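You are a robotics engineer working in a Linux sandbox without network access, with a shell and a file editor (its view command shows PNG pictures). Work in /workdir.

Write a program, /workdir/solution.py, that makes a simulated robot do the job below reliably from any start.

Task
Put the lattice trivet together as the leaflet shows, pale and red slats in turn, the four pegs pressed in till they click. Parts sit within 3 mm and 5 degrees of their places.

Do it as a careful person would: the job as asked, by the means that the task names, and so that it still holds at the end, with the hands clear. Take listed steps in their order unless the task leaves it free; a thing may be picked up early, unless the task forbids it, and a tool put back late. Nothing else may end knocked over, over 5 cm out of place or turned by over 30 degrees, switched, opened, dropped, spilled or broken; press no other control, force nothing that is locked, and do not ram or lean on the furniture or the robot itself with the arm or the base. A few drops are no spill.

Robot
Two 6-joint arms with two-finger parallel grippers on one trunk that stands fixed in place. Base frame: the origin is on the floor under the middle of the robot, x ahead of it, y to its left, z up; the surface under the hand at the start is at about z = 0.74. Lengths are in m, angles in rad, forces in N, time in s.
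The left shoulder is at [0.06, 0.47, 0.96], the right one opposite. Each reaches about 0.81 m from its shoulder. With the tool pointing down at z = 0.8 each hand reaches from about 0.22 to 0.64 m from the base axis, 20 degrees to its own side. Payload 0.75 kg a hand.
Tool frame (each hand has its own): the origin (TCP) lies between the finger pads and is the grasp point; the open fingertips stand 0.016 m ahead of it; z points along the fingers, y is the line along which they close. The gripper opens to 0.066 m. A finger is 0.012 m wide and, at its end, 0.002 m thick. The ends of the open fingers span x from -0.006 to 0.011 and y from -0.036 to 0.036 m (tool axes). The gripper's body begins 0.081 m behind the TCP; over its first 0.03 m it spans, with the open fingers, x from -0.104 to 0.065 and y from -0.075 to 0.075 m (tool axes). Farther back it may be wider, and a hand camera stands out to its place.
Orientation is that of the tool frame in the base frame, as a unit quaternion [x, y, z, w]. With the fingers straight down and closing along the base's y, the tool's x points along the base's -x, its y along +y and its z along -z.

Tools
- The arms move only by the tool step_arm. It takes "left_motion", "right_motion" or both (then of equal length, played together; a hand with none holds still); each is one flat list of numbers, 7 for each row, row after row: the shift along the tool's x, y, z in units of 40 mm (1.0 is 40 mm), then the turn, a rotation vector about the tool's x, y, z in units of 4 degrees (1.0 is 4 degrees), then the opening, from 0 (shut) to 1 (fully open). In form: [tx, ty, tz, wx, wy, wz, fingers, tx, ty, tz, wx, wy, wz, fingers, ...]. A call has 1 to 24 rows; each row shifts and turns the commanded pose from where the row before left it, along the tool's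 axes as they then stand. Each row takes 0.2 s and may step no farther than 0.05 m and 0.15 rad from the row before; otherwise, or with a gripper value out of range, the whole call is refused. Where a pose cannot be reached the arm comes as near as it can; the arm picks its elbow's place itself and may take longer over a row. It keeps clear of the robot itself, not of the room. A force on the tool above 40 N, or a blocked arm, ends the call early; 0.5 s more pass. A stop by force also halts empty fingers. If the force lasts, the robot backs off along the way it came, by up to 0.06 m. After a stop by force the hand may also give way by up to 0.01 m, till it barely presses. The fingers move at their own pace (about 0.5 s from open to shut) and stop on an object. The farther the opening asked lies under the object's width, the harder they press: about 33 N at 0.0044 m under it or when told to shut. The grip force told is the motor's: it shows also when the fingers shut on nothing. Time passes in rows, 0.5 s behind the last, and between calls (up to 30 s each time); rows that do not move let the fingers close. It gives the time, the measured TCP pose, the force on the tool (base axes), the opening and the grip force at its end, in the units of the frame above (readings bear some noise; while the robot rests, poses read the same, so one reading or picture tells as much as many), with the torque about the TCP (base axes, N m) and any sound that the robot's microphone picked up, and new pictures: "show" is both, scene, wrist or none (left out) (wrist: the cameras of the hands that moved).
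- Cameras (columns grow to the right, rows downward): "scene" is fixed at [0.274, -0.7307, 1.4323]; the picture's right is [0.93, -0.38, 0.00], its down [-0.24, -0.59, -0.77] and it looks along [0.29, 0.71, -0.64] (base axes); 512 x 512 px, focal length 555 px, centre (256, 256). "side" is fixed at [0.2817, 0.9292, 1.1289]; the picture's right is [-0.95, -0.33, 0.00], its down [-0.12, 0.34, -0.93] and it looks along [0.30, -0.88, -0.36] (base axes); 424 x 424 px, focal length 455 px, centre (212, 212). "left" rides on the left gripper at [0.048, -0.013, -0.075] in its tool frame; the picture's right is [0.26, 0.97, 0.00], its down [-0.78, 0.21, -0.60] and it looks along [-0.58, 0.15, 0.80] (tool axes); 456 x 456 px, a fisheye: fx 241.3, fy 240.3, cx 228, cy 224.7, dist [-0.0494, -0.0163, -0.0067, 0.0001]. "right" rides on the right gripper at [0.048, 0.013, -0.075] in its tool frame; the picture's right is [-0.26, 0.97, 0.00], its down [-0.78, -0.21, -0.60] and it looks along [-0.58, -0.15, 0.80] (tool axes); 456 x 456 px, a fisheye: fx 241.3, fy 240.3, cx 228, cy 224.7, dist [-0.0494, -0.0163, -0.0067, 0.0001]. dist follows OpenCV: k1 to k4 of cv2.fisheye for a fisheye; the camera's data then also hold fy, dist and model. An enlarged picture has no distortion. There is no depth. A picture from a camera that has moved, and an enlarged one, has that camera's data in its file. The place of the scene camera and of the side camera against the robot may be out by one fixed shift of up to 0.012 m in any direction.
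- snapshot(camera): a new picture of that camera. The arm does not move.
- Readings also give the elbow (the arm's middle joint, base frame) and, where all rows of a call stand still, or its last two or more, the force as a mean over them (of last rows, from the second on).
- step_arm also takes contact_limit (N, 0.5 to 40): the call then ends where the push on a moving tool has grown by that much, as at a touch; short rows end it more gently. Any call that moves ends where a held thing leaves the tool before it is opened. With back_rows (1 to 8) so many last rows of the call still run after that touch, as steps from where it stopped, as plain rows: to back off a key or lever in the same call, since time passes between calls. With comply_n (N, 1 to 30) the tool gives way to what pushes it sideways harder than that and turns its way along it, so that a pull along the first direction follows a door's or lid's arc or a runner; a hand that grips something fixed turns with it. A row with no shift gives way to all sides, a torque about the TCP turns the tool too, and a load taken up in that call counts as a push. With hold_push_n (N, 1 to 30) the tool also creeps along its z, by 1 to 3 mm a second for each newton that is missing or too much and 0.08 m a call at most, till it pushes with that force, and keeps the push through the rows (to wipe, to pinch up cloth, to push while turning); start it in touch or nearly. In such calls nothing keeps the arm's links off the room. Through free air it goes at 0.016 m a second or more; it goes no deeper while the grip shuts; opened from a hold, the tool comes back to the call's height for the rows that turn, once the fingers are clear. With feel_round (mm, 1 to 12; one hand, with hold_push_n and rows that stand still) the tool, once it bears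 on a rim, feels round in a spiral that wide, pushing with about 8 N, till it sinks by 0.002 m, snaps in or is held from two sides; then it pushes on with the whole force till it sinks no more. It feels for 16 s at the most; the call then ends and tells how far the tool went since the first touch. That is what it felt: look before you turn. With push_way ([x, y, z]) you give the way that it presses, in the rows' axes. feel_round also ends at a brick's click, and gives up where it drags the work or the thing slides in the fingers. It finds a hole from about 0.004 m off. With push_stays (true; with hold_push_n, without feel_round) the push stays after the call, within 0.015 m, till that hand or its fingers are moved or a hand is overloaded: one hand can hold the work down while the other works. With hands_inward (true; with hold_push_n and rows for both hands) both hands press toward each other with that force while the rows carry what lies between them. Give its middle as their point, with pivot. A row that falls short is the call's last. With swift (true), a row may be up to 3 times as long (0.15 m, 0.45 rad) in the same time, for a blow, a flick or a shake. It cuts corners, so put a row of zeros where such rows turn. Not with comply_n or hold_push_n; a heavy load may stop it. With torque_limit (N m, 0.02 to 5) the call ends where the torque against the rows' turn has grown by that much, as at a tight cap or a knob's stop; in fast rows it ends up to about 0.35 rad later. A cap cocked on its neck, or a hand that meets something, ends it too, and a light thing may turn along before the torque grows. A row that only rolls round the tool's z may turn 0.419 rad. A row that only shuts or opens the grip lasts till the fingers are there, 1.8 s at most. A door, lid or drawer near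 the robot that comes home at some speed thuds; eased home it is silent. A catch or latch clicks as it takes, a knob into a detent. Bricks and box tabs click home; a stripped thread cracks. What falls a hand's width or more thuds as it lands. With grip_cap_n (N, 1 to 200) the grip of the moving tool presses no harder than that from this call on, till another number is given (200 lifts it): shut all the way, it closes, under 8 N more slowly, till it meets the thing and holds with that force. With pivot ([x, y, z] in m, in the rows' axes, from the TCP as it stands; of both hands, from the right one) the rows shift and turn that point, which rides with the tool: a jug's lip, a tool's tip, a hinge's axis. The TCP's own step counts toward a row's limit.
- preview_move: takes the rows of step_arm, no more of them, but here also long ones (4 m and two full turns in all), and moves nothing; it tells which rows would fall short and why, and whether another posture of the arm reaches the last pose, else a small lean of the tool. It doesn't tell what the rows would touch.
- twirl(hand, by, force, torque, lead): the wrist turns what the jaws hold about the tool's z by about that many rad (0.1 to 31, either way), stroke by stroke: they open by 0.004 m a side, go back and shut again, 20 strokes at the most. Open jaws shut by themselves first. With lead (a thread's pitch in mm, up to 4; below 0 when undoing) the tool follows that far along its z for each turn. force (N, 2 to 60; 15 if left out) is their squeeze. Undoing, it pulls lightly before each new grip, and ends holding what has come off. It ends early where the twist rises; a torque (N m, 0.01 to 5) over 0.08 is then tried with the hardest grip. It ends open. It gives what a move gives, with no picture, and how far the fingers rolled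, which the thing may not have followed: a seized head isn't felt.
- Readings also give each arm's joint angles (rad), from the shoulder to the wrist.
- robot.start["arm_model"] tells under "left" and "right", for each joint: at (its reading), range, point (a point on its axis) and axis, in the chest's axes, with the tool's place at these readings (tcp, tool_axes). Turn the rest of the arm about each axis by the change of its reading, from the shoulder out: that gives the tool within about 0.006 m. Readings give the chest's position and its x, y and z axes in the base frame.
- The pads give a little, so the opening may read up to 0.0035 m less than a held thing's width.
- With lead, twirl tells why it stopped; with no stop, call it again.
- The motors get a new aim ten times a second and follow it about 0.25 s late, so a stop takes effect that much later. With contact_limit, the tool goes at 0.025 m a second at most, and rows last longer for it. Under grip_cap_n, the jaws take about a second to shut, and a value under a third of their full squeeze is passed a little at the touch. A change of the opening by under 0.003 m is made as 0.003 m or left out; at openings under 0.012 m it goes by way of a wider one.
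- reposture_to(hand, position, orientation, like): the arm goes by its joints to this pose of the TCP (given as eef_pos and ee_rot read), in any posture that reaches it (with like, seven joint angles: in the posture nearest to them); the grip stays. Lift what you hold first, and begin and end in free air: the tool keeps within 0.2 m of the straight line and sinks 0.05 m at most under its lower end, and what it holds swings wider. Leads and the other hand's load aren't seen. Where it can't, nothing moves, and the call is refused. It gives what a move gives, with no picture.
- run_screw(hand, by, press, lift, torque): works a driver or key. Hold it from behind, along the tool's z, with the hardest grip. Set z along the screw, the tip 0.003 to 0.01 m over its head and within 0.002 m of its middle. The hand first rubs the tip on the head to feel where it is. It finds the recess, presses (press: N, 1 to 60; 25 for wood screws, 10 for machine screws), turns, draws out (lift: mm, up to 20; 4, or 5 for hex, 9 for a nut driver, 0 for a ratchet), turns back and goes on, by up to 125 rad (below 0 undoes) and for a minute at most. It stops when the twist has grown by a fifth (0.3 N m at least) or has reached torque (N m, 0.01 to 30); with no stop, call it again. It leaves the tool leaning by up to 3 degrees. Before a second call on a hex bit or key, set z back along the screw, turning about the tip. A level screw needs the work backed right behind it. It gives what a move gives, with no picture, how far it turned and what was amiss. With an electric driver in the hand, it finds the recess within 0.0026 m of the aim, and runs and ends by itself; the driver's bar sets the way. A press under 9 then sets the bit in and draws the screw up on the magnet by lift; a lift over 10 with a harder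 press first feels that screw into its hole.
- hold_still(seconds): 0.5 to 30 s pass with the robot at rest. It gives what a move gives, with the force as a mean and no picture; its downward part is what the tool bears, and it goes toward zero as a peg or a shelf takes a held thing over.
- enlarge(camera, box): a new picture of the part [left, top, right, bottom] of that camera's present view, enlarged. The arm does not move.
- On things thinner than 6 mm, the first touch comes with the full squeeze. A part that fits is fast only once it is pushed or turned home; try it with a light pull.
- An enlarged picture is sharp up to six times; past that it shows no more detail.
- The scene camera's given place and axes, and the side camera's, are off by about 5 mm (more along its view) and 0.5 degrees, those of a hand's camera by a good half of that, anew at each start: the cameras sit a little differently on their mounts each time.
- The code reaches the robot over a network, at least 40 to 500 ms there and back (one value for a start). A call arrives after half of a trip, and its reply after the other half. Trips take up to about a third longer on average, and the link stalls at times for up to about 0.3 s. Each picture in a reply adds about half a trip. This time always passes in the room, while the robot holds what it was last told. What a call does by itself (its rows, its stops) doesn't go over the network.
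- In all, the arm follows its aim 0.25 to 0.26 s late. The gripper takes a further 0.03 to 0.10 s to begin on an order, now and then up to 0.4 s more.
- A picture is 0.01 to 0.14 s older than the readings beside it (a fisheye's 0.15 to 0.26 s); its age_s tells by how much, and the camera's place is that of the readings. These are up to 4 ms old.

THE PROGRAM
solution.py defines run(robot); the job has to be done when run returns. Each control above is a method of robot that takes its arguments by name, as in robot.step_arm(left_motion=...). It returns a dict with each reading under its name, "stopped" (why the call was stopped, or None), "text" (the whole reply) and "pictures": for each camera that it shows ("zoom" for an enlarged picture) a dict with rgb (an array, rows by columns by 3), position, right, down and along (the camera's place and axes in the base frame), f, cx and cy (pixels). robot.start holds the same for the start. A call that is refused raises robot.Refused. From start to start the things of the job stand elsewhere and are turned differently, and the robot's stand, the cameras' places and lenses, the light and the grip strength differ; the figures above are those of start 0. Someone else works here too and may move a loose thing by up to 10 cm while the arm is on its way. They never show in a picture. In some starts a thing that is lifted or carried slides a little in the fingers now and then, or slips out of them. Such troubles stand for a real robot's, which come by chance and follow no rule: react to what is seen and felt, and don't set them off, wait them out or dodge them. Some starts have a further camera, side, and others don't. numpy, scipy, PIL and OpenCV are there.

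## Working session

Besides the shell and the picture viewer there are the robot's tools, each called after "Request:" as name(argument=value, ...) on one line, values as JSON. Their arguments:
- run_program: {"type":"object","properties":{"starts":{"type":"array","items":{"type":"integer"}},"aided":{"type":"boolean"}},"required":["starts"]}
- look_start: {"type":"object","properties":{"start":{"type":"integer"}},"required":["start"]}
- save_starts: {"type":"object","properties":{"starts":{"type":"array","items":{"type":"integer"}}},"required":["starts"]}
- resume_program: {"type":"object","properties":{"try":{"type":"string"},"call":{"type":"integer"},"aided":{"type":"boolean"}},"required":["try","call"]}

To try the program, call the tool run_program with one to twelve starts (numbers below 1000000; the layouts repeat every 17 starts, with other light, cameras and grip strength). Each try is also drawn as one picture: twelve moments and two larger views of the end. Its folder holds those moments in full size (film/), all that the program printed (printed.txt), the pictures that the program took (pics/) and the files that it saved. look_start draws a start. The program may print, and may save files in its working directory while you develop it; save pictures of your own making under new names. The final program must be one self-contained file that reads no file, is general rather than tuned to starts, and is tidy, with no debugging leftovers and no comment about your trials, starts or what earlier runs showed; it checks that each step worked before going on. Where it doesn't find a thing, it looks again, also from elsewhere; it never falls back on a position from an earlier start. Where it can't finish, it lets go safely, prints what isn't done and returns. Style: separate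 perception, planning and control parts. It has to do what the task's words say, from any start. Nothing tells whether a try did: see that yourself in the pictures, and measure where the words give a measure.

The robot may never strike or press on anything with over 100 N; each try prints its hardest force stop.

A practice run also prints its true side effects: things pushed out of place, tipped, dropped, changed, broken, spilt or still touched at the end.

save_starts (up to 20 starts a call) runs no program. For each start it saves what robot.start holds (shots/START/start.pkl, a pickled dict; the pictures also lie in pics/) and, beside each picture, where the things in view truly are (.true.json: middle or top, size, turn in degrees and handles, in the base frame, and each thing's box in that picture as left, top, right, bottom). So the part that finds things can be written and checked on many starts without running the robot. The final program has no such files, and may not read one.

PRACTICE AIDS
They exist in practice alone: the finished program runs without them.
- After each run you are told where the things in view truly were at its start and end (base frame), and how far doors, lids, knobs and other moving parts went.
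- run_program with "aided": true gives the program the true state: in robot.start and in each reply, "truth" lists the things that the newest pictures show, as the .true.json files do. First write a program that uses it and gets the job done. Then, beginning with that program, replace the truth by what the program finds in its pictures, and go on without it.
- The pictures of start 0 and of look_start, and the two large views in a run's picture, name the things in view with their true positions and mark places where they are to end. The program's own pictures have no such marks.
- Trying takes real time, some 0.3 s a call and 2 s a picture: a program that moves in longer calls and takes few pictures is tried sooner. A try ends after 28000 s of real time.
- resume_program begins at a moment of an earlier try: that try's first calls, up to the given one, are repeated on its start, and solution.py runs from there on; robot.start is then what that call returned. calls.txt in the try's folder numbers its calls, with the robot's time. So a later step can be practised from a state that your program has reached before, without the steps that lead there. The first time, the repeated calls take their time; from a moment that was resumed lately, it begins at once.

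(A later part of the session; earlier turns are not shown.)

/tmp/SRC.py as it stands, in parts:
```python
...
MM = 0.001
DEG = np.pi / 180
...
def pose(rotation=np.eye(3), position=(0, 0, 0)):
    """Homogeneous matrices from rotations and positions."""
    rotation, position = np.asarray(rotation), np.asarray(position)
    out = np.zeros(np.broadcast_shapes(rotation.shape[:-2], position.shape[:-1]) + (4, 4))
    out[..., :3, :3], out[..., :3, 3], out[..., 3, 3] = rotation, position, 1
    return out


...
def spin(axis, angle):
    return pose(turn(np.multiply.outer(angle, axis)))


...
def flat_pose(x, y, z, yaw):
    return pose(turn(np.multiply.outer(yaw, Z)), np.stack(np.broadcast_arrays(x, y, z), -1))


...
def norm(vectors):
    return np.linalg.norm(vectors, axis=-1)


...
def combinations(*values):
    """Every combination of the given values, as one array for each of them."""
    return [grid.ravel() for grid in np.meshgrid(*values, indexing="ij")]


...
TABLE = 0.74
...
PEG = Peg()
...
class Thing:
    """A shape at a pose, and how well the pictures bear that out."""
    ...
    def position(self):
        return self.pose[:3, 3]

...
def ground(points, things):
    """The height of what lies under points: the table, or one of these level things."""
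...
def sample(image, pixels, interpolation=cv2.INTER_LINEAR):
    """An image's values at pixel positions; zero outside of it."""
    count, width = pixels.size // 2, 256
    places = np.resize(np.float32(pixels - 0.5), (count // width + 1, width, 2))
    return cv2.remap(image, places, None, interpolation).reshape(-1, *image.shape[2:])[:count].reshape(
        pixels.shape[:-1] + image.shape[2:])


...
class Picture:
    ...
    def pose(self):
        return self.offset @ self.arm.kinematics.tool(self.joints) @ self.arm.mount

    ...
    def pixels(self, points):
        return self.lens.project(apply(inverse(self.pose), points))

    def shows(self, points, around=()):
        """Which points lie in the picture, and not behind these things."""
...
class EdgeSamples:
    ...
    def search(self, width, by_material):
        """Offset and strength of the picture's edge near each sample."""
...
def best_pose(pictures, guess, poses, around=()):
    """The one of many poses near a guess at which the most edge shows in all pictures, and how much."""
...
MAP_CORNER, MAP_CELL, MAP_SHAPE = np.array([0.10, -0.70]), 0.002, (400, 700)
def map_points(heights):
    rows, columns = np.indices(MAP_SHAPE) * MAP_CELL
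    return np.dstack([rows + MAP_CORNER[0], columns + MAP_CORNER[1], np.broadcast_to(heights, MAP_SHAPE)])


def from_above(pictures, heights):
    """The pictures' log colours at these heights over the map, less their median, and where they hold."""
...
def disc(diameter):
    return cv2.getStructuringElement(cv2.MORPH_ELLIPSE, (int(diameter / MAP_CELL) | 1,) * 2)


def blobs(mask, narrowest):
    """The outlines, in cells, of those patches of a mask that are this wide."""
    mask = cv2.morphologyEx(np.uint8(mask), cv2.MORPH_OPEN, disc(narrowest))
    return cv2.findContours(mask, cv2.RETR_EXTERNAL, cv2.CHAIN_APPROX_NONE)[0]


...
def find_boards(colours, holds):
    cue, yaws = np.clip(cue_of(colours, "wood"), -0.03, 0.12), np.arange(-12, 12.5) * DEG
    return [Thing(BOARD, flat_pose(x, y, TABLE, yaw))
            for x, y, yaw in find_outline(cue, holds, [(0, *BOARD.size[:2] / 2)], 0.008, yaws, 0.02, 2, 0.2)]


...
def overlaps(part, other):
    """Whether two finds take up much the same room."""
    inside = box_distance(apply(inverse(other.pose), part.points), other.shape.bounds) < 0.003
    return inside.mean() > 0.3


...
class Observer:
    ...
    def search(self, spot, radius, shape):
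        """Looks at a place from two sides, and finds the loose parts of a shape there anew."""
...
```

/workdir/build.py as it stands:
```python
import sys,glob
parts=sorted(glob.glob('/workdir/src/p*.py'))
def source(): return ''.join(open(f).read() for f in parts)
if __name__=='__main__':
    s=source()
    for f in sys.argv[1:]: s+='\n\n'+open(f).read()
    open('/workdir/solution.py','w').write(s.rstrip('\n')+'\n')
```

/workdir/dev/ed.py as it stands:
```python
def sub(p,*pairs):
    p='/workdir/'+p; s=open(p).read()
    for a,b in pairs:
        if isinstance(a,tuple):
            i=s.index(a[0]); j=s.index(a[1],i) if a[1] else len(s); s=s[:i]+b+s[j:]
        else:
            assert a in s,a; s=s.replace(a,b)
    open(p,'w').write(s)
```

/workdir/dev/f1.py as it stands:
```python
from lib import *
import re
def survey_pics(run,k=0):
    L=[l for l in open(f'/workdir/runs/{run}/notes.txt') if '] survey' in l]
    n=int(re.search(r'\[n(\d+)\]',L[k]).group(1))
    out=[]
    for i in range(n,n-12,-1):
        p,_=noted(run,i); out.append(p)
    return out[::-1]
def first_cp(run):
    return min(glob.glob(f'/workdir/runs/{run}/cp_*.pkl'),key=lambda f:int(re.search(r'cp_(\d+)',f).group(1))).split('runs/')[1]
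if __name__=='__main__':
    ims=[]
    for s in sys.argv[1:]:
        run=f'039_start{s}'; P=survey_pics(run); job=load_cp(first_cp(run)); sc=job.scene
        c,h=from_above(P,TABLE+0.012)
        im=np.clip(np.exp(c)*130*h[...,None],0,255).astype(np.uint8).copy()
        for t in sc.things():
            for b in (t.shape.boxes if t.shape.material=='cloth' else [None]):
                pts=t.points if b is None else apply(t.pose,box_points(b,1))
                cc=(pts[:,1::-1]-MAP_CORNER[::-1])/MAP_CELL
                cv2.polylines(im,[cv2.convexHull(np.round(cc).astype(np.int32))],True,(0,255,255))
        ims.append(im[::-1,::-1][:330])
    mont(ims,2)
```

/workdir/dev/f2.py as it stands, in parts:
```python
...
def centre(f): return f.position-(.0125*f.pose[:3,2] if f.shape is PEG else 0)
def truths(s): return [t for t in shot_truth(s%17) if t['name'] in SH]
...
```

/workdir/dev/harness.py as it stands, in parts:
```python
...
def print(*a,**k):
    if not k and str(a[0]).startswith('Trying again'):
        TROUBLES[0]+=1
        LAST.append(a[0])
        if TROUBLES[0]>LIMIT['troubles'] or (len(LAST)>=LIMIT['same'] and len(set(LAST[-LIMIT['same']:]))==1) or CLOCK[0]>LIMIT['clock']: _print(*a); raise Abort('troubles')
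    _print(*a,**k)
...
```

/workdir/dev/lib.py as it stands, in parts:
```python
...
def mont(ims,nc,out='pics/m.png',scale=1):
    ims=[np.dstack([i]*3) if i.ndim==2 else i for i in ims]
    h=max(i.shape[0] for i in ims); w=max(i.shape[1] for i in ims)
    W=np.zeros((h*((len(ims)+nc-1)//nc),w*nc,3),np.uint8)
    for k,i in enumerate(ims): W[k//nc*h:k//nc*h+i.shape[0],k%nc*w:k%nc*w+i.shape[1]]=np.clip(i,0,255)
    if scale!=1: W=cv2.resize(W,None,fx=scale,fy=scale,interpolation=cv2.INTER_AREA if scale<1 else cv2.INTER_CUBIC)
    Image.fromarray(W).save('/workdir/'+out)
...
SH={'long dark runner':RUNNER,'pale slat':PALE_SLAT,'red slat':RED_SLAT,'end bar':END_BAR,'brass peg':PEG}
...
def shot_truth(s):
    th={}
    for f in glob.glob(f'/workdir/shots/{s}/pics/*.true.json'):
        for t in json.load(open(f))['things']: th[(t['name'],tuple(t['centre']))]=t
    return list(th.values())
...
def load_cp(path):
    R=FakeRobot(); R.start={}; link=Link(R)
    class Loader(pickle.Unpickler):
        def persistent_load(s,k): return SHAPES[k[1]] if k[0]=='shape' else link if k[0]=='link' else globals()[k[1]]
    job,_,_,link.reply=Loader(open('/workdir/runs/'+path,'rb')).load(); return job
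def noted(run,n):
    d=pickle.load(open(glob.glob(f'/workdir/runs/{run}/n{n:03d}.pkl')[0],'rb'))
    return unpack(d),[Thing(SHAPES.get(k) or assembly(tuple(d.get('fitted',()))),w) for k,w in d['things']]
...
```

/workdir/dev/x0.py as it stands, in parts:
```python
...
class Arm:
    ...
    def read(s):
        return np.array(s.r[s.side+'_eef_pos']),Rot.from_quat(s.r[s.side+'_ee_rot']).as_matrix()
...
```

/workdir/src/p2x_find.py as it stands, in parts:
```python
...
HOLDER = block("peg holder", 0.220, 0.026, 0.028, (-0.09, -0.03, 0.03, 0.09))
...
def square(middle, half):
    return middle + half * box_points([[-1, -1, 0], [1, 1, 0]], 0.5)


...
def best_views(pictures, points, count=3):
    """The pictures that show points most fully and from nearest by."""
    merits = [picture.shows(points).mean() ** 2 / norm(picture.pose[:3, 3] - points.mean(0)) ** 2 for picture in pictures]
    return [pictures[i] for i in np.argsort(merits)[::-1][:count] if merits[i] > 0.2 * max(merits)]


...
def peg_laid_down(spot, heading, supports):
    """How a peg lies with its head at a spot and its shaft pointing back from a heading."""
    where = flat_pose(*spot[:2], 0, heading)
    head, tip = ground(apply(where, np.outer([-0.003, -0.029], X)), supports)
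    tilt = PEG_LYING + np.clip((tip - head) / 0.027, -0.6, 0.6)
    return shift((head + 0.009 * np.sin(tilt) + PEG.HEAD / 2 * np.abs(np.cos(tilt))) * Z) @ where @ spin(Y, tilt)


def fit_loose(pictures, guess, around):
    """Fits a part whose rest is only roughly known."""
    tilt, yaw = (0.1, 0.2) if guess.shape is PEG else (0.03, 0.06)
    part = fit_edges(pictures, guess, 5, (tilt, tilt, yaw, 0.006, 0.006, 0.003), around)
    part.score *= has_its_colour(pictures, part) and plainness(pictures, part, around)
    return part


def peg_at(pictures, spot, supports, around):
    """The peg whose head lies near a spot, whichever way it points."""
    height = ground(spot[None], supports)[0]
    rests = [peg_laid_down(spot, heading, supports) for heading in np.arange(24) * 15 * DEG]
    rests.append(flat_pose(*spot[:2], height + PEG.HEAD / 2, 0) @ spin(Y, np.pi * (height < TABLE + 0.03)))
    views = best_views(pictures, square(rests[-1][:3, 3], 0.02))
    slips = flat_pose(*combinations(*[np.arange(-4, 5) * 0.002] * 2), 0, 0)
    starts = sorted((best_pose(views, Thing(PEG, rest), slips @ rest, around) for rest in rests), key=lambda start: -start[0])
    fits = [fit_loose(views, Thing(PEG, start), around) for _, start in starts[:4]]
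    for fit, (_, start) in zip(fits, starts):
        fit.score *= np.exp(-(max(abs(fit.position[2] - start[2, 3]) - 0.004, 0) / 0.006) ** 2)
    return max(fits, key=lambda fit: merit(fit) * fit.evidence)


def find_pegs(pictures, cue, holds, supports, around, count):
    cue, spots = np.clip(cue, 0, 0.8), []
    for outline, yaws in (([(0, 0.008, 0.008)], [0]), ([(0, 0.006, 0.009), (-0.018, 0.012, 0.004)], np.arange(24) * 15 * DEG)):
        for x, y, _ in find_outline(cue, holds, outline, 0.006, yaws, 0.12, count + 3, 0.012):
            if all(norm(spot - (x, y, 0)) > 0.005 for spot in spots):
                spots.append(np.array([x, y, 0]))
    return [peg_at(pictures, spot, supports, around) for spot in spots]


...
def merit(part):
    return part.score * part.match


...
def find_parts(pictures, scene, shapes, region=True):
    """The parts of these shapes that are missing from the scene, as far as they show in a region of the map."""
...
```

```bash
cd /workdir; cat dev/d5.py; cat dev/st.py; cat dev/nz.py; cat dev/nv.py; cat dev/t4.py; python3 - <<'E'
import json,glob
for f in sorted(glob.glob('/workdir/shots/1/pics/*.true.json'))[:1]:
    print(open(f).read()[:2500])
E
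```

```text
from d1 import *
VERBOSE[0]=False
WANT={RUNNER:3,RED_SLAT:2,END_BAR:2,PALE_SLAT:3,PEG:4}
def scene10(s,tags=('survey',)):
    D,places,P=survey(s,tags); sc=Scene(); sc.table,sc.fixtures=find_fixtures(P); sc.frame=Thing(FRAME,places[max(places)])
    for p in P: p.arm.table_colour=table_colour([q for q in P if q.arm.side==p.arm.side],sc.frame)
    return D,P,sc
def centre(f): return f.position-(.0125*f.pose[:3,2] if f.shape is PEG else 0)
def report(s,D,sc,F):
    T=list({(t['name'],tuple(t['centre'])):t for t in D['truth'] if t['name'] in SH}.values()); used=set(); out=[]
    for t in T:
        c=[f for f in F if f.shape is SH[t['name']] and norm(centre(f)-t['centre'])<.02]
        if not c: out.append(f"MISS {t['name']} {t['centre']} {t['tilt']}"); continue
        f=max(c,key=merit); used|={id(x) for x in c}; tilt=np.arccos(f.pose[2,2])/DEG
        if f.shape is END_BAR: tilt=min(tilt,180-tilt)
        e=(centre(f)-t['centre'])*1000
        out.append(f"{f.shape.name[:3]}{f.score*100:.0f}/{f.match*100:.0f}"+(f" z{e[2]:.0f}" if abs(e[2])>2 else '')+(f" xy{norm(e[:2]):.0f}" if norm(e[:2])>9 else '')+(f" T{tilt:.0f}/{t['tilt']}" if abs(tilt-t['tilt'])>4 else ''))
    print(s,'; '.join(out)); print('     false',' '.join(f"{f.shape.name[:3]}{f.score*100:.0f}/{f.match*100:.0f}@{f.position[0]*100:.0f},{f.position[1]*100:.0f}" for f in sorted(F,key=merit)[::-1] if id(f) not in used and merit(f)>.12),flush=True)
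if __name__=='__main__':
    for s in list(map(int,sys.argv[1:])) or S10:
        D,P,sc=scene10(s); t0=time.time(); F=find_parts(P,sc,KINDS); report(s,D,sc,F)
import sys,re
for run in sys.argv[1:]:
    o=[]
    for l in open(f'/workdir/runs/{run}/notes.txt'):
        w=l.split(); v=re.findall(r'\[([^\]]*)\]',l)
        if len(w)<2: continue
        if w[1]=='fit' and w[2]!='peg': o.append('|'+w[2][:2]+w[-4]+w[-2][0]+w[-1].split('.')[0]+':')
        elif w[1]=='TROUBLE': o.append('!')
        elif w[1]=='stage': o.append(str(round(float(v[0].split()[2])))+',')
        elif w[1]=='down': o.append('d'+str(round(float(w[3]))))
        elif w[1]=='reply' and 'touch' in l and o and o[-1][-1]==',': o.append('t')
    print(run.split('start')[1],''.join(o))
from lib import *
ims=[]; half=int([a[1:] for a in sys.argv if a.startswith('=')][0]) if any(a.startswith('=') for a in sys.argv) else 50
for a in sys.argv[1:]:
    if a.startswith('='): continue
    if '_' in a: run=a; continue
    raw=a.endswith('r'); n=int(a.rstrip('r')); p,T=noted(run,n)
    k=330//(2*half)+1; im=draw(p,[] if raw else T,k)
    c=p.pixels(T[0].position[None])[0] if T else np.array([228,228]); u,v=(np.clip(c,half,456-half)*k).astype(int); h=half*k
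    im=cv2.resize(im[v-h:v+h,u-h:u+h],(300,300),interpolation=cv2.INTER_AREA); cv2.putText(im,run.split('start')[1]+':'+str(n),(5,20),0,.6,(255,255,255),2); ims.append(im)
mont(ims,min(4,len(ims)))
from lib import *
ims=[]; size=300
for a in sys.argv[1:]:
    if a.startswith('='): size=int(a[1:]); continue
    if '_' in a: run=a; continue
    raw=a.endswith('r'); n=int(a.rstrip('r')); p,T=noted(run,n)
    im=cv2.resize(draw(p,[] if raw else T,1),(size,size),interpolation=cv2.INTER_AREA); cv2.putText(im,run.split('start')[1]+':'+str(n),(5,20),0,.6,(255,255,255),2); ims.append(im)
mont(ims,min(1250//size,len(ims)))
from lib import *
GROUPS=[[0,1,2],[3,4,5],[6,7],[8,9],[10,11,12,13]]
def scene_of(s,rng):
    sc=truth_scene(shot_truth(s))
    for t in sc.fixtures:
        if t.shape.name=='board': t.shape=BOARD
    for p in sc.loose:
        if p.shape is PEG and abs(p.pose[2,2])<.5:
            c=p.position-.0125*p.pose[:3,2]; a=rng.uniform(0,6.28); p.pose=peg_laid_down(c+.0125*np.array([np.cos(a),np.sin(a),0]),a,sc.fixtures[:3])
    return sc
if __name__=='__main__':
  for s in map(int,sys.argv[1:]):
    arms=list(fake_arms(s).values()); sc=scene_of(s,np.random.default_rng(s)); t=time.time()
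    c,st=plan_drags(arms,sc.frame.pose,STEPS,room_map(sc.table,sc.fixtures+sc.loose))[0]
    sc.frame.pose=stroke_places(st[-1])[-1]; out=[]
    for g in GROUPS:
        g=list(g); n=0
        while g:
            n+=1
            try:
                if n>9: raise Trouble()
                k=plan_pick(arms,sc,g,[])
                if k is None: raise Trouble()
            except Trouble as e: out.append(f'!!{STEPS[g[0]][0].name}{[ (p.position*1000).round() for p in sc.loose if p.shape is STEPS[g[0]][0]]}'); sc.fitted.update({k:Thing(*STEPS[k]) for k in g}); break
            arm,part,width=k.arm,k.part,k.width; tool=part.pose@k.approach
            txt=f"{part.shape.name[:3]}:{arm.side[0]}{np.arccos(-tool[2,2].clip(-1,1))/DEG:.0f}"+(f"r{np.arcsin(tool[2,1])/DEG:.0f}" if abs(tool[2,1])>.05 else '')+(f"k{(k.span-width)*1000:.0f}" if k.span>width+1e-4 else '')+('s' if width==.008 else 'L' if width>.03 else '')+(f"[{k.cost:.1f}]" if k.cost>2 else '')
            sc.loose.remove(part); arm.load=k.load
            for j in range(4):
                arm.link.reply=dict(arm.link.reply,**{arm.side+'_finger_gap':width})
                c,step,pl=plan_fitting(arm,sc,g)
                if np.isfinite(c): txt+=f">{np.arccos(-(pl@inverse(arm.load.pose))[2,2].clip(-1,1))/DEG:.0f}"+(f"({c:.1f})" if c>1 else ''); g.remove(step); sc.fitted[step]=Thing(*STEPS[step]); break
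                other=arms[arm is arms[0]]
                c,give,take,width=plan_handover(arm,other,arm.load,width,sc,fitting_costs(arms,sc,g))
                if give is None: w=plan_set_down(arm,sc)@arm.load.pose; sc.loose.append(Thing(part.shape,w)); txt+=f'D({w[0,3]:.2f},{w[1,3]:.2f})'; break
                txt+=f'H{width*1000:.0f}'; other.load=Thing(part.shape,inverse(take)); arm.load=None; arm=other
            arm.load=None; out.append(txt)
    print(s,' '.join(x for x in out if len(x)>11 or 'H' in x or x[0]=='p' and x[1]=='e'),round(time.time()-t,1),flush=True)
{"time_s": 0.0, "things": [{"name": "trivet frame", "centre": [0.539, -0.002, 0.752], "size": [0.29, 0.17, 0.025], "yaw": 15.0, "tilt": 0, "foot_top_z": [0.74, 0.765], "box": [53, 111, 165, 245]}, {"name": "long dark runner", "centre": [0.535, 0.201, 0.76], "size": [0.272, 0.012, 0.02], "yaw": 0.0, "tilt": 0, "foot_top_z": [0.75, 0.77], "box": [188, 147, 224, 258]}, {"name": "long dark runner", "centre": [0.535, 0.245, 0.76], "size": [0.272, 0.012, 0.02], "yaw": 0.0, "tilt": 0, "foot_top_z": [0.75, 0.77], "box": [206, 153, 249, 262]}, {"name": "long dark runner", "centre": [0.535, 0.289, 0.76], "size": [0.272, 0.012, 0.02], "yaw": 0.0, "tilt": 0, "foot_top_z": [0.75, 0.77], "box": [224, 159, 273, 266]}, {"name": "pale slat", "centre": [0.4, -0.278, 0.763], "size": [0.146, 0.012, 0.026], "yaw": -95.0, "tilt": 0, "foot_top_z": [0.75, 0.776], "box": [-2, 94, 51, 151]}, {"name": "red slat", "centre": [0.537, -0.29, 0.763], "size": [0.146, 0.012, 0.026], "yaw": -95.0, "tilt": 0, "foot_top_z": [0.75, 0.776], "box": [3, 155, 34, 182]}, {"name": "pale slat", "centre": [0.446, -0.282, 0.763], "size": [0.146, 0.012, 0.026], "yaw": -95.0, "tilt": 0, "foot_top_z": [0.75, 0.776], "box": [-1, 115, 47, 164]}, {"name":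 "red slat", "centre": [0.583, -0.295, 0.763], "size": [0.146, 0.012, 0.026], "yaw": -95.0, "tilt": 0, "foot_top_z": [0.75, 0.776]}, {"name": "pale slat", "centre": [0.486, -0.351, 0.763], "size": [0.146, 0.012, 0.026], "yaw": -80.0, "tilt": 0, "foot_top_z": [0.75, 0.776], "box": [-6, 140, 26, 168]}, {"name": "end bar", "centre": [0.55, 0.339, 0.756], "size": [0.028, 0.17, 0.012], "yaw": -90.0, "tilt": 0, "foot_top_z": [0.75, 0.762], "box": [245, 194, 287, 258]}, {"name": "end bar", "centre": [0.655, -0.323, 0.756], "size": [0.028, 0.17, 0.012], "yaw": -30.0, "tilt": 0, "foot_top_z": [0.75, 0.762]}, {"name": "brass peg", "centre": [0.414, 0.38, 0.757], "size": [0.018, 0.018, 0.037], "yaw": -107.0, "tilt": 79, "foot_top_z": [0.743, 0.771], "box": [299, 175, 319, 187]}, {"name": "brass peg", "centre": [0.52, 0.395, 0.77], "size": [0.018, 0.018, 0.037], "yaw": 90.0, "tilt": 0, "foot_top_z": [0.752, 0.789], "box": [291, 227, 300, 237]}, {"name": "brass peg", "centre": [0.555, 0.448, 0.747], "size": [0.018, 0.018, 0.037], "yaw": 121.0, "tilt": 79, "foot_top_z": [0.733, 0.761]}, {"name": "brass peg", "centre": [0.697, 0.379, 0.757], "size": [0.018, 0.018, 0.037], "yaw": -141.0, "tilt": 79, "foot_top_z": [0.743, 0.771], "box": [251, 269, 262, 282]}, {"name": "slat 
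```

```bash
cd /workdir/dev; python3 f1.py 1 4 5 10; grep -h "checkpoint" ../runs/039_start2/notes.txt | cut -c1-100; tail -1 ../runs/039_start*/printed.txt; python3 - <<'E'
from lib import *
for s in range(17):
    T=shot_truth(s)
    print(s,[(t['name'],t['centre'],t['size']) for t in T if t['name'] not in SH and not any(k in t['name'] for k in('frame','board','holder','leaflet'))])
E
```

```text
#114  == checkpoint [0, 1, 2] clock 245 cpu 62
#146  == checkpoint [0, 1] clock 312 cpu 65
#218  == checkpoint [0, 1] clock 486 cpu 75
#249  == checkpoint [0] clock 555 cpu 78
#281  == checkpoint [3, 4, 5] clock 623 cpu 81
#332  == checkpoint [4, 5] clock 750 cpu 86
#364  == checkpoint [5] clock 822 cpu 90
#418  == checkpoint [6, 7] clock 955 cpu 95
#468  == checkpoint [7] clock 1078 cpu 101
#497  == checkpoint [8, 9] clock 1146 cpu 105
#525  == checkpoint [9] clock 1198 cpu 109
#553  == checkpoint [10, 11, 12, 13] clock 1250 cpu 112
#595  == checkpoint [10, 11, 12, 13] clock 1332 cpu 117
#624  == checkpoint [10, 12, 13] clock 1388 cpu 124
#662  == checkpoint [10, 12, 13] clock 1467 cpu 133
#722  == checkpoint [10, 12, 13] clock 1577 cpu 139
#736  == checkpoint [12, 13] clock 1605 cpu 141
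#912  == checkpoint [12, 13] clock 1987 cpu 156
#942  == checkpoint [12, 13] clock 2044 cpu 158
#965  == checkpoint [13] clock 2092 cpu 161
#987  == checkpoint [13] clock 2133 cpu 164
#1019  == checkpoint [13] clock 2199 cpu 167
0 []
1 []
2 []
3 []
4 []
5 []
6 []
7 []
8 []
9 []
10 []
11 []
12 []
13 []
14 []
15 []
16 []tail: option used in invalid context -- 1
```

View /workdir/pics/m.png

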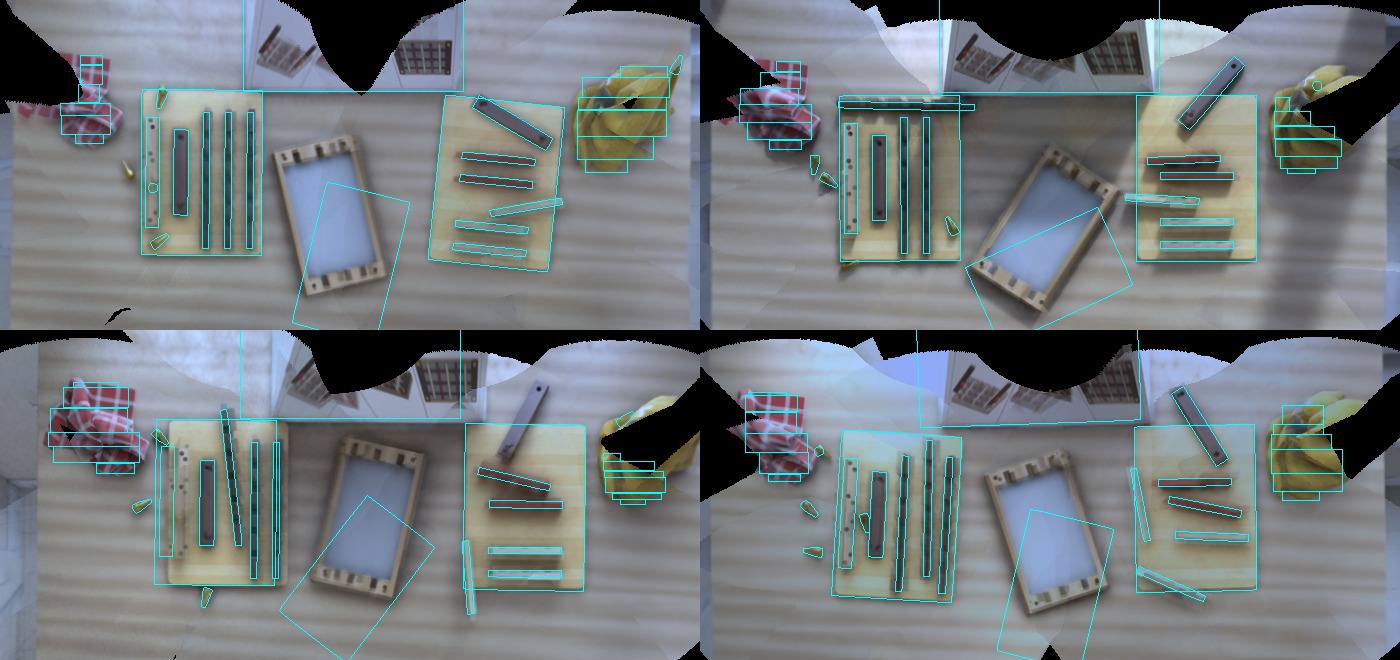

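```bash
cd /workdir/dev; cat > f6.py <<'E'
from f2 import *
def cps(run): return sorted(int(re.search(r'cp_(\d+)',f).group(1)) for f in glob.glob(f'/workdir/runs/{run}/cp_*.pkl'))
def searches(run):
    L=open(f'/workdir/runs/{run}/notes.txt').read().split('\n'); out=[]; peg=False
    for l in L:
        if 'checkpoint' in l: peg=any(f'{k}' in l.split('[')[1].split(']')[0].replace(' ','').split(',') for k in(10,11,12,13))
        m=re.match(r'#(\d+) \[n(\d+)\] search \[([^\]]*)\] (\S+) (.*)',l)
        if m and peg:
            call=int(m.group(1))
            if out and out[-1]['call']==call: out[-1]['n'].append(int(m.group(2)))
            else: out.append(dict(call=call,n=[int(m.group(2))],spot=np.array(m.group(3).split(),float)/1000,radius=float(m.group(4)),old=m.group(5)))
    return out
def rerun(run,d):
    cp=max(c for c in cps(run) if c<d['call']); sc=load_cp(f'{run}/cp_{cp}.pkl').scene
    P=[noted(run,n)[0] for n in d['n']]; spot=d['spot']; reach=d['radius']+.009
    sc.loose=[p for p in sc.loose if p.shape is not PEG]
    return P,sc,find_parts(P,sc,[PEG],norm(map_points(spot[2])-spot)<reach+.015)
if __name__=='__main__':
    for s in map(int,sys.argv[1:]):
        run=f'039_start{s}'; T=[t for t in truths(s) if 'peg' in t['name']]
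        for d in searches(run):
            P,sc,F=rerun(run,d); t=min(T,key=lambda t:norm(np.array(t['centre'][:2])-d['spot'][:2]))
            old=re.findall(r'\]\), (\d+), ([\d.]+), ([\d.]+)',d['old'])
            print(s,d['n'],d['radius'],(d['spot'][:2]*1000).round(),'true',(np.array(t['centre'])*1000).round(),t['tilt'],'|',[((centre(f)*1000).round().astype(int).tolist(),int(np.arccos(f.pose[2,2])/DEG),round(float(f.score),2),round(float(f.match),2)) for f in F] if norm(np.array(t['centre'][:2])-d['spot'][:2])>.03 else [(((centre(f)-t['centre'])*1000).round().astype(int).tolist(),int(np.arccos(f.pose[2,2])/DEG),round(float(f.score),2),round(float(f.match),2)) for f in F],'old',[tuple(map(float,o)) for o in old],flush=True)
E
python3 - <<'E'
from ed import sub
sub('src/p2x_find.py',(('def peg_at','def find_pegs'),'''def peg_at(pictures, spot, supports, around):
    """The peg whose head lies near a spot, whichever way it points; on the holder it mostly stands."""
    height = ground(spot[None], supports)[0]
    on_holder = ground(square(spot, 0.004), [thing for thing in supports if thing.shape is HOLDER]).max()
    upright = flat_pose(*spot[:2], max(height, on_holder) + PEG.HEAD / 2, 0) @ spin(Y, np.pi * (on_holder == TABLE))
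    views = best_views(pictures, square(upright[:3, 3], 0.02))
    slips = flat_pose(*combinations(*[np.arange(-4, 5) * 0.002] * 2), 0, 0)
    rests = [upright] + [peg_laid_down(spot, heading, supports) for heading in np.arange(24) * 15 * DEG]
    starts = [best_pose(views, Thing(PEG, rest), slips @ rest, around) for rest in rests]
    starts = [start for _, start in starts[:1] + sorted(starts[1:], key=lambda start: -start[0])[:3]]
    fits = [fit_loose(views, Thing(PEG, start), around) for start in starts]
    for fit, start in zip(fits, starts):
        fit.score *= np.exp(-(max(abs(fit.position[2] - start[2, 3]) - 0.004, 0) / 0.006) ** 2)
        if fit is not fits[0] and fit.position[2] > TABLE + 0.04:
            fit.score *= 0.7
    return max(fits, key=lambda fit: merit(fit) * max(fit.evidence, MM) ** 0.3)


'''))
E
(python3 f6.py 1 2 3 4 5 > /tmp/a.txt 2>&1 & python3 f6.py 6 8 10 11 14 > /tmp/b.txt 2>&1; wait); cat /tmp/a.txt /tmp/b.txt
```

```text
1 [119, 120] 0.045 [410. 389.] true [414. 380. 757.] 79 | [([4, -1, 0], 78, 0.68, 0.82)] old [(78.0, 0.66, 0.82)]
1 [132, 133] 0.045 [523. 393.] true [520. 395. 770.] 0 | [([39, 50, -22], 77, 0.78, 0.86), ([6, -2, 1], 2, 0.65, 0.87)] old [(75.0, 0.74, 0.78)]
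1 [147, 148] 0.045 [713. 373.] true [697. 379. 757.] 79 | [([6, -3, 1], 73, 0.85, 0.74)] old [(72.0, 0.85, 0.74)]
1 [163, 164] 0.045 [ 758. -651.] true [697. 379. 757.] 79 | [] old []
1 [177, 178] 0.045 [525. 394.] true [520. 395. 770.] 0 | [([6, -2, 2], 1, 0.7, 0.86)] old [(1.0, 0.69, 0.86)]
1 [197, 198] 0.05 [ 419. -261.] true [414. 380. 757.] 79 | [([417, -261, 768], 179, 0.81, 0.83)] old [(179.0, 0.82, 0.84)]
2 [112, 113] 0.045 [450. 364.] true [434. 369. 757.] 79 | [([5, -7, 0], 75, 0.76, 0.66)] old [(75.0, 0.76, 0.66)]
2 [129, 130] 0.045 [678. 442.] true [683. 447. 757.] 79 | [([6, -11, 2], 76, 0.58, 0.76)] old [(75.0, 0.6, 0.62)]
2 [132, 133] 0.05 [670. 440.] true [683. 447. 757.] 79 | [([25, 8, -2], 101, 0.64, 0.75)] old [(101.0, 0.64, 0.74)]
2 [154, 155] 0.045 [770. 442.] true [763. 467. 747.] 79 | [([7, -13, 3], 79, 0.75, 0.88)] old [(79.0, 0.75, 0.88)]
2 [200, 201] 0.05 [ 419. -279.] true [434. 369. 757.] 79 | [([408, -286, 759], 77, 0.89, 0.83)] old [(77.0, 0.89, 0.81)]
2 [215, 216] 0.045 [524. 436.] true [520. 445. 770.] 0 | [([7, -12, 2], 0, 0.71, 0.87)] old [(0.0, 0.7, 0.86)]
2 [218, 219] 0.05 [527. 433.] true [520. 445. 770.] 0 | [([7, -13, 3], 0, 0.69, 0.75)] old [(1.0, 0.68, 0.75)]
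3 [111, 112] 0.045 [643. 433.] true [641. 422. 752.] 100 | [([3, -2, 1], 98, 0.63, 0.8)] old [(98.0, 0.62, 0.79)]
3 [116, 117] 0.05 [440. 260.] true [376. 376. 753.] 103 | [([450, 253, 757], 76, 0.62, 0.79)] old [(74.0, 0.65, 0.69)]
3 [133, 134] 0.05 [420. 259.] true [376. 376. 753.] 103 | [([440, 298, 758], 78, 0.83, 0.77)] old [(78.0, 0.82, 0.77)]
3 [146, 147] 0.045 [368. 380.] true [376. 376. 753.] 103 | [([3, -2, 2], 102, 0.81, 0.76)] old [(103.0, 0.78, 0.75)]
3 [170, 171] 0.045 [725. 393.] true [736. 390. 747.] 79 | [([3, -2, 0], 76, 0.56, 0.69)] old []
3 [172, 173] 0.045 [520. 392.] true [517. 392. 770.] 0 | [([4, -2, 2], 2, 0.69, 0.78)] old [(2.0, 0.69, 0.77)]
3 [203, 204] 0.045 [726. 392.] true [736. 390. 747.] 79 | [([3, -2, 0], 77, 0.67, 0.81)] old []
3 [217, 218] 0.045 [725. 392.] true [736. 390. 747.] 79 | [([3, -2, 0], 76, 0.61, 0.75)] old []
3 [231, 232] 0.045 [720. 396.] true [736. 390. 747.] 79 | [([2, -2, 1], 76, 0.62, 0.77)] old [(175.0, 0.63, 0.57)]
3 [234, 235] 0.05 [724. 391.] true [736. 390. 747.] 79 | [([2, -2, 0], 72, 0.62, 0.73)] old [(178.0, 0.57, 0.55)]
3 [237, 238] 0.05 [726. 392.] true [736. 390. 747.] 79 | [([3, -2, 0], 75, 0.6, 0.72)] old []
3 [239, 240] 0.14 [726. 392.] true [736. 390. 747.] 79 | [([2, -3, 0], 73, 0.6, 0.71)] old [(171.0, 0.58, 0.52)]
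3 [241, 242] 0.045 [726. 392.] true [736. 390. 747.] 79 | [([3, -2, 1], 77, 0.61, 0.76)] old [(178.0, 0.57, 0.54)]
3 [244, 245] 0.05 [726. 391.] true [736. 390. 747.] 79 | [([-2, -11, -1], 78, 0.67, 0.76)] old [(170.0, 0.57, 0.55)]
4 [112, 113] 0.045 [544. 451.] true [545. 439. 747.] 78 | [([25, 31, 2], 76, 0.87, 0.79), ([-7, 2, 2], 76, 0.85, 0.8)] old [(76.0, 0.85, 0.8)]
4 [125, 126] 0.045 [436. 191.] true [455. 195. 757.] 79 | [([-7, 1, 0], 74, 0.72, 0.75)] old [(71.0, 0.67, 0.71)]
4 [138, 139] 0.045 [ 727. -536.] true [455. 195. 757.] 79 | [] old []
4 [140, 141] 0.045 [581. 469.] true [576. 468. 747.] 78 | [([-7, 2, 2], 74, 0.83, 0.76)] old [(74.0, 0.83, 0.76)]
4 [177, 178] 0.045 [365. 408.] true [377. 396. 752.] 99 | [([-6, 2, -1], 97, 0.7, 0.73)] old [(91.0, 0.66, 0.67)]
4 [180, 181] 0.05 [364. 409.] true [377. 396. 752.] 99 | [([-6, 3, -3], 84, 0.69, 0.74)] old [(84.0, 0.68, 0.71)]
4 [206, 207] 0.05 [420. 260.] true [455. 195. 757.] 79 | [([410, 267, 757], 76, 0.85, 0.78)] old [(76.0, 0.84, 0.75)]
4 [257, 258] 0.05 [421. 260.] true [455. 195. 757.] 79 | [([411, 266, 757], 75, 0.79, 0.67)] old [(76.0, 0.8, 0.66)]
5 [164, 165] 0.045 [543. 425.] true [546. 420. 747.] 78 | [([4, -5, 2], 76, 0.55, 0.74)] old [(75.0, 0.57, 0.71)]
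5 [167, 168] 0.05 [544. 426.] true [546. 420. 747.] 78 | [([4, -5, 1], 76, 0.57, 0.71)] old [(72.0, 0.62, 0.65)]
5 [180, 181] 0.045 [375. 285.] true [359. 291. 747.] 78 | [([3, -3, 1], 77, 0.74, 0.7)] old [(70.0, 0.56, 0.58)]
5 [183, 184] 0.05 [372. 284.] true [359. 291. 747.] 78 | [([5, -5, 0], 78, 0.72, 0.79)] old [(73.0, 0.46, 0.61)]
5 [186, 187] 0.05 [374. 283.] true [359. 291. 747.] 78 | [([7, -3, 1], 79, 0.65, 0.77)] old [(74.0, 0.48, 0.62)]
6 [114, 115] 0.045 [329. 244.] true [340. 254. 747.] 78 | [([-5, 0, 0], 74, 0.66, 0.73)] old [(74.0, 0.65, 0.73)]
6 [127, 128] 0.045 [705. 415.] true [696. 411. 757.] 79 | [([-4, 1, 1], 78, 0.89, 0.87)] old [(78.0, 0.89, 0.87)]
6 [166, 167] 0.045 [592. 368.] true [583. 368. 757.] 79 | [([-3, 1, 0], 72, 0.86, 0.71)] old [(72.0, 0.86, 0.71)]
6 [171, 172] 0.05 [439. 261.] true [340. 254. 747.] 78 | [([425, 263, 758], 77, 0.85, 0.85)] old [(78.0, 0.85, 0.85)]
6 [184, 185] 0.045 [516. 395.] true [520. 395. 770.] 0 | [([-4, 1, 1], 1, 0.62, 0.84)] old [(1.0, 0.62, 0.84)]
8 [104, 105] 0.045 [649. 402.] true [667. 389. 757.] 79 | [([-10, 4, 1], 78, 0.71, 0.81), ([26, 61, 1], 75, 0.64, 0.7)] old [(78.0, 0.71, 0.81)]
8 [117, 118] 0.045 [406. 443.] true [414. 453. 757.] 78 | [([-11, 1, 0], 77, 0.7, 0.69), ([0, -8, 0], 82, 0.44, 0.63)] old [(71.0, 0.61, 0.63)]
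8 [120, 121] 0.05 [404. 441.] true [414. 453. 757.] 78 | [([-10, 2, 1], 75, 0.7, 0.73)] old [(77.0, 0.73, 0.76)]
8 [133, 134] 0.045 [687. 442.] true [706. 446. 757.] 78 | [([-10, 5, 0], 77, 0.55, 0.71), ([-46, 51, -9], 92, 0.64, 0.61)] old [(75.0, 0.57, 0.64)]
8 [188, 189] 0.05 [441. 319.] true [414. 453. 757.] 78 | [([419, 306, 757], 76, 0.8, 0.77)] old [(76.0, 0.8, 0.75)]
8 [233, 234] 0.05 [421. 280.] true [414. 453. 757.] 78 | [([410, 287, 756], 80, 0.81, 0.74)] old [(78.0, 0.77, 0.77)]
10 [105, 106] 0.045 [549. 487.] true [553. 474. 747.] 78 | [([-11, 7, 2], 78, 0.78, 0.75)] old [(78.0, 0.77, 0.75)]
10 [120, 121] 0.045 [454. 461.] true [470. 471. 747.] 78 | [([-12, 4, 2], 76, 0.68, 0.78), ([-43, -55, 2], 53, 0.77, 0.66)] old [(111.0, 0.72, 0.77)]
10 [122, 123] 0.045 [656. 461.] true [665. 446. 747.] 79 | [([-12, 6, 3], 79, 0.68, 0.63)] old [(79.0, 0.68, 0.63)]
10 [140, 141] 0.045 [525. 371.] true [526. 365. 757.] 79 | [([-10, 6, 1], 76, 0.78, 0.76)] old [(76.0, 0.78, 0.75)]
10 [177, 178] 0.045 [417. 409.] true [470. 471. 747.] 78 | [([458, 476, 748], 79, 0.65, 0.63)] old [(173.0, 0.57, 0.6)]
10 [179, 180] 0.045 [417. 407.] true [470. 471. 747.] 78 | [([458, 476, 747], 78, 0.75, 0.78)] old []
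10 [193, 194] 0.045 [456. 464.] true [470. 471. 747.] 78 | [([-11, 5, 1], 77, 0.74, 0.83)] old [(76.0, 0.74, 0.81)]
10 [215, 216] 0.05 [419. 260.] true [526. 365. 757.] 79 | [([408, 266, 759], 77, 0.79, 0.73)] old [(76.0, 0.79, 0.73)]
10 [237, 238] 0.05 [420. 260.] true [526. 365. 757.] 79 | [([415, 266, 760], 179, 0.4, 0.76)] old [(72.0, 0.75, 0.65)]
10 [240, 241] 0.05 [416. 270.] true [526. 365. 757.] 79 | [] old []
10 [242, 243] 0.14 [416. 270.] true [526. 365. 757.] 79 | [([415, 265, 761], 179, 0.48, 0.72)] old [(179.0, 0.64, 0.72)]
10 [244, 245] 0.045 [415. 266.] true [526. 365. 757.] 79 | [] old [(179.0, 0.53, 0.78)]
10 [258, 259] 0.05 [ 441. -298.] true [526. 365. 757.] 79 | [([453, -302, 757], 77, 0.67, 0.8)] old [(76.0, 0.65, 0.8)]
11 [113, 114] 0.045 [576. 438.] true [579. 427. 747.] 78 | [([2, 1, 1], 77, 0.69, 0.77)] old [(77.0, 0.69, 0.76)]
11 [132, 133] 0.045 [406. 300.] true [414. 306. 757.] 79 | [([2, 0, 0], 76, 0.72, 0.81)] old [(71.0, 0.69, 0.7)]
11 [153, 154] 0.045 [551. 107.] true [543. 120. 752.] 101 | [([2, -1, 1], 101, 0.74, 0.8)] old [(101.0, 0.74, 0.8)]
11 [158, 159] 0.05 [420. 238.] true [414. 306. 757.] 79 | [([406, 242, 757], 75, 0.89, 0.79)] old [(75.0, 0.87, 0.77)]
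11 [175, 176] 0.045 [707. 416.] true [707. 404. 747.] 78 | [([2, 0, 1], 77, 0.56, 0.7)] old [(77.0, 0.55, 0.7)]
11 [207, 208] 0.05 [479. 480.] true [579. 427. 747.] 78 | [([466, 479, 748], 79, 0.81, 0.75)] old [(79.0, 0.81, 0.75)]
14 [141, 142] 0.045 [539. 418.] true [556. 414. 747.] 78 | [([-5, 0, 2], 76, 0.6, 0.74)] old [(75.0, 0.62, 0.72)]
14 [143, 144] 0.045 [393. 304.] true [411. 305. 757.] 79 | [([-6, 1, 0], 78, 0.69, 0.73), ([18, 41, 11], 176, 0.54, 0.59)] old [(78.0, 0.69, 0.73)]
14 [167, 168] 0.045 [650. 384.] true [643. 380. 747.] 78 | [([-5, -1, 2], 78, 0.82, 0.85)] old [(80.0, 0.82, 0.84)]
14 [185, 186] 0.05 [ 448. -137.] true [411. 305. 757.] 79 | [] old []
14 [187, 188] 0.14 [ 448. -137.] true [411. 305. 757.] 79 | [] old []
14 [189, 190] 0.045 [514. 345.] true [520. 345. 770.] 0 | [([-5, 0, 2], 1, 0.74, 0.89), ([20, 18, -19], 59, 0.51, 0.68)] old [(1.0, 0.73, 0.89)]
14 [192, 193] 0.05 [514. 345.] true [520. 345. 770.] 0 | [([-5, -1, 2], 2, 0.68, 0.78)] old [(2.0, 0.68, 0.79)]
14 [194, 195] 0.14 [514. 345.] true [520. 345. 770.] 0 | [([-4, 0, 1], 1, 0.67, 0.82), ([-93, 7, -16], 57, 0.53, 0.68)] old [(1.0, 0.67, 0.83), (74.0, 0.53, 0.57)]
14 [196, 197] 0.045 [515. 345.] true [520. 345. 770.] 0 | [([-5, 0, 2], 1, 0.63, 0.67)] old [(1.0, 0.63, 0.67)]
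```

```bash
cd /workdir/dev; grep -n "n17[5-9]\|n18[0-8]" -A3 ../runs/039_start14/notes.txt | grep -v ease | cut -c1-220 | tail -40; python3 nv.py =400 039_start14 185 186 187
```

```text
564:#863 [n175] load 0.641 0.501 [  -0.2 -657.1   -0.2   -0.1    0.1    5.5] 0.018
565:#864 [n176] closely 0.422 0.511 [  -6.8 -649.7   -3.5   -0.6    0.3    5.5]
566-#864  fit peg 12 0.032 right 25.245
567:#867 [n177] load 0.595 0.445 [   1.7 -420.2    1.2    5.6   -0.1    3.5] 0.017
568:#868 [n178] closely 0.473 0.466 [   5.6 -461.8    4.8    6.5   -0.     3.7]
569:#868 [n179] frame 0.739 0.805 [-5.6 -2.5  1.5 -0.5 -0.6 -1.1]
--
576:#877 [n180] over right [0.39, 0.49] 0.450 [ 0.1 -0.3  0.6]
577-#877  hole 0.80636317 [-0.2 -0.4  0. ]
578:#877 [n181] over left [0.39, 0.38] 0.555 [-0.5 -1.3  1.6]
579-#877  aim [ 1.3 -0.   5.6] [1.2 1. ] [ 0.8 -0.4 -0.1]
581-#879  bar [-1.2 -0.8 -5.5] [2.7 1.3 3.1]
--
584:#887 [n182] frame 0.751 0.406 [ 0.8  6.5  0.2 -0.1  0.3  0.8]
585-#887  press right 0.360
587-#890     reply ['stopped in row 8 (right hand): touch']
--
598:#904 [n183] frame 0.761 0.405 [ 0.8  2.6 -0.3 -0.   0.   0.3]
599-#904  press right 0.453
601-#907     reply ['stopped in row 8 (right hand): touch']
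--
614:#919 [n184] pick peg 0.539 0.454 0.673 [-17.4  10.9 -11.7  -0.3   3.1  -0.9]
615-#919  TROUBLE the peg is not where it was 
616:#926 [n185] search [ 448.  -137.3  760. ] 0.050 []
617:#926 [n186] search [ 448.  -137.3  760. ] 0.050 []
618:#932 [n187] search [ 448.  -137.3  760. ] 0.140 []
619:#932 [n188] search [ 448.  -137.3  760. ] 0.140 []
620-#932  drags 0.264 0 False
621-#932  == checkpoint [12, 13] clock 2094 cpu 168
622-#939 [n189] search [514.3 345.3 760. ] 0.045 [('peg', array([514., 345., 784.]), 1, 0.73, 0.89)]
```

View /workdir/pics/m.png

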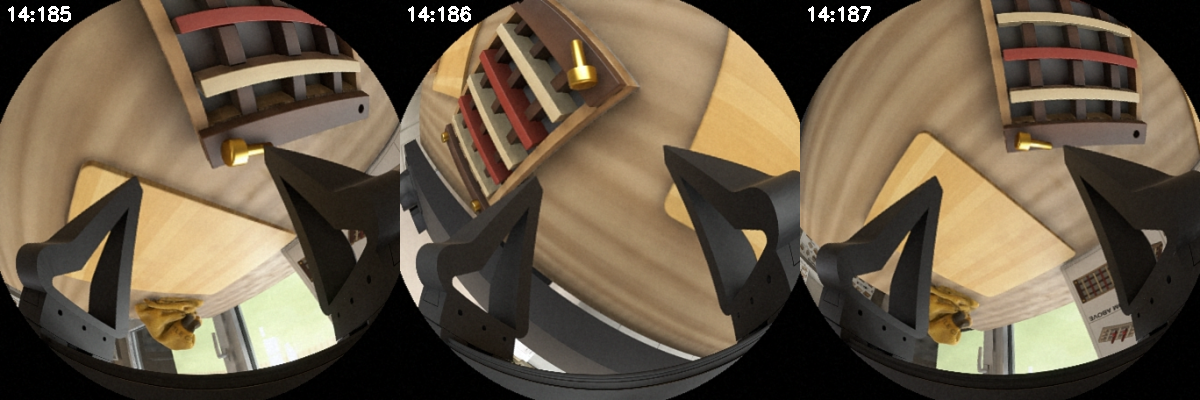

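```bash
cd /workdir/dev; cat > /tmp/q.py <<'E'
import sys; sys.path.insert(0,'/workdir/dev')
from f6 import *
import lib
run='039_start14'; d=[d for d in searches(run) if 185 in d['n']][0]
old=lib.peg_at
def spy(P,spot,sup,ar):
    f=old(P,spot,sup,ar); print(spot,ground(spot[None],sup),f.position*1000,np.arccos(f.pose[2,2])/DEG,f.score,f.match,f.evidence,[o.shape.name for o in sup if overlaps(f,o)]); return f
lib.peg_at=spy
P,sc,F=rerun(run,d); print(F, sorted(sc.fitted))
E
python3 /tmp/q.py
```

```text
[ 0.45 -0.13  0.  ] [0.77] [ 447.8  -131.94  778.92] 96.16269698367111 0.2599888521899563 0.521957583356589 0.02610171537709033 ['end bar']
[ 0.44 -0.11  0.  ] [0.77] [ 439.93 -120.77  772.11] 171.0606078516509 0.0 0.47176180943042006 0.02141135219822807 ['end bar']
[ 0.46 -0.08  0.  ] [0.77] [459.86 -72.69 770.3 ] 175.13383381119158 0.0 0.479414430730724 0.019640977820427445 []
[ 0.47 -0.14  0.  ] [0.74] [ 459.21 -136.8   749.86] 75.25564612193385 0.09836453334982204 0.39364348055458886 -0.0006243975019561354 ['frame']
[ 0.46 -0.12  0.  ] [0.77] [ 464.84 -125.96  770.57] 172.49034345377186 0.0 0.5368066646688785 0.01966477255452494 ['end bar']
[ 0.49 -0.13  0.  ] [0.74] [ 475.39 -124.19  745.7 ] 174.64837428044322 0.0 0.3448394487934747 -0.0011368843168138923 ['frame']
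[] [0, 1, 2, 3, 4, 5, 6, 7, 8, 9, 10, 11]
```

```bash
cd /workdir/dev; cat > f7.py <<'E'
from f2 import *
def patches(colours,holds):
    vivid = np.uint8((colours[..., 0] - colours[..., 1:].min(2) > 0.28) & (holds > 0))
    out=[]
    for outline in blobs(cv2.morphologyEx(vivid, cv2.MORPH_CLOSE, disc(0.03)), 0.036):
        if cv2.contourArea(outline) * MAP_CELL ** 2 > 0.004:
            out.append(cv2.fillConvexPoly(np.zeros(MAP_SHAPE,np.uint8),cv2.convexHull(outline),1))
    return out
ims=[]
for s in map(int,sys.argv[1:]):
    P=survey_pics(f'039_start{s}'); c,h=from_above(P,TABLE+.008); B=find_boards(c,h); h=h*(ground(map_points(TABLE),B)==TABLE)
    for m in patches(c,h):
        r,k=np.nonzero(m); win=np.s_[max(r.min()-25,0):r.max()+25,max(k.min()-25,0):k.max()+25]
        Hs=np.arange(0,.131,.01); sc=[]
        pts=map_points(TABLE)[win]; V=[p for p in P if p.shows(pts[m[win]>0]).mean()>.3]
        for H in Hs:
            L=[]
            for p in V:
                px=p.pixels(pts+H*Z); u=np.float32(sample(p.usable,px,cv2.INTER_NEAREST)); g=sample(p.log,px)[...,1]
                g=(g-cv2.GaussianBlur(g,(0,0),4))*cv2.erode(u,np.ones((7,7))); L.append(g)
            t=0
            for a,b in itertools.combinations(L,2):
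                f=lambda x:cv2.GaussianBlur(x,(0,0),6)
                t=t+f(a*b)/np.sqrt((f(a*a)+2e-4)*(f(b*b)+2e-4))
            sc.append(t*np.ones(pts.shape[:2]))
        sc=np.array(sc); best=Hs[sc.argmax(0)]; conf=sc.max(0)/max(len(V)*(len(V)-1)/2,1)
        ok=(m[win]>0)&(conf>.3)
        print(s,(pts[m[win]>0].mean(0)*1000).round(),len(V),ok.sum()/m.sum(),np.percentile(best[ok],[20,50,80,95])*1000 if ok.any() else None)
        ims+= [cv2.resize(x,(150,150)) for x in (np.clip(np.exp(c[win])*130,0,255).astype(np.uint8),(best/.13*255*(conf>.3)).astype(np.uint8))]
mont(ims,8)
E
python3 f7.py 1 2 3 4 5 6 8 10
```

```text
1 [696. 523. 740.] 5 0.0790135883241067 [20. 20. 20. 20.]
1 [ 662. -544.  740.] 4 0.057875821043499816 [40. 40. 40. 40.]
2 [759. 584. 740.] 1 0.0 None
2 [ 652. -502.  740.] 4 0.23522472572844166 [20. 30. 30. 40.]
3 [705. 557. 740.] 3 0.19561676292018362 [20. 20. 30. 30.]
3 [ 670. -569.  740.] 3 0.2549662296384585 [20. 40. 60. 70.]
4 [685. 541. 740.] 4 0.29374275782155274 [10. 20. 40. 40.]
4 [ 620. -504.  740.] 2 0.4793683138053999 [10. 30. 50. 50.]
5 [704. 503. 740.] 4 0.18061297220242337 [ 0. 20. 40. 50.]
5 [ 599. -564.  740.] 3 0.0 None
6 [703. 542. 740.] 4 0.17506824385805278 [20. 20. 20. 30.]
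6 [ 656. -534.  740.] 4 0.17179520754222863 [20. 20. 30. 30.]
8 [692. 608. 740.] 2 0.804942084942085 [10. 20. 40. 50.]
8 [ 662. -477.  740.] 4 0.20786666666666667 [20. 20. 30. 30.]
10 [689. 546. 740.] 4 0.3028657051882375 [ 0. 20. 40. 40.]
10 [ 647. -510.  740.] 3 0.43025881535521976 [20. 30. 40. 40.]
```

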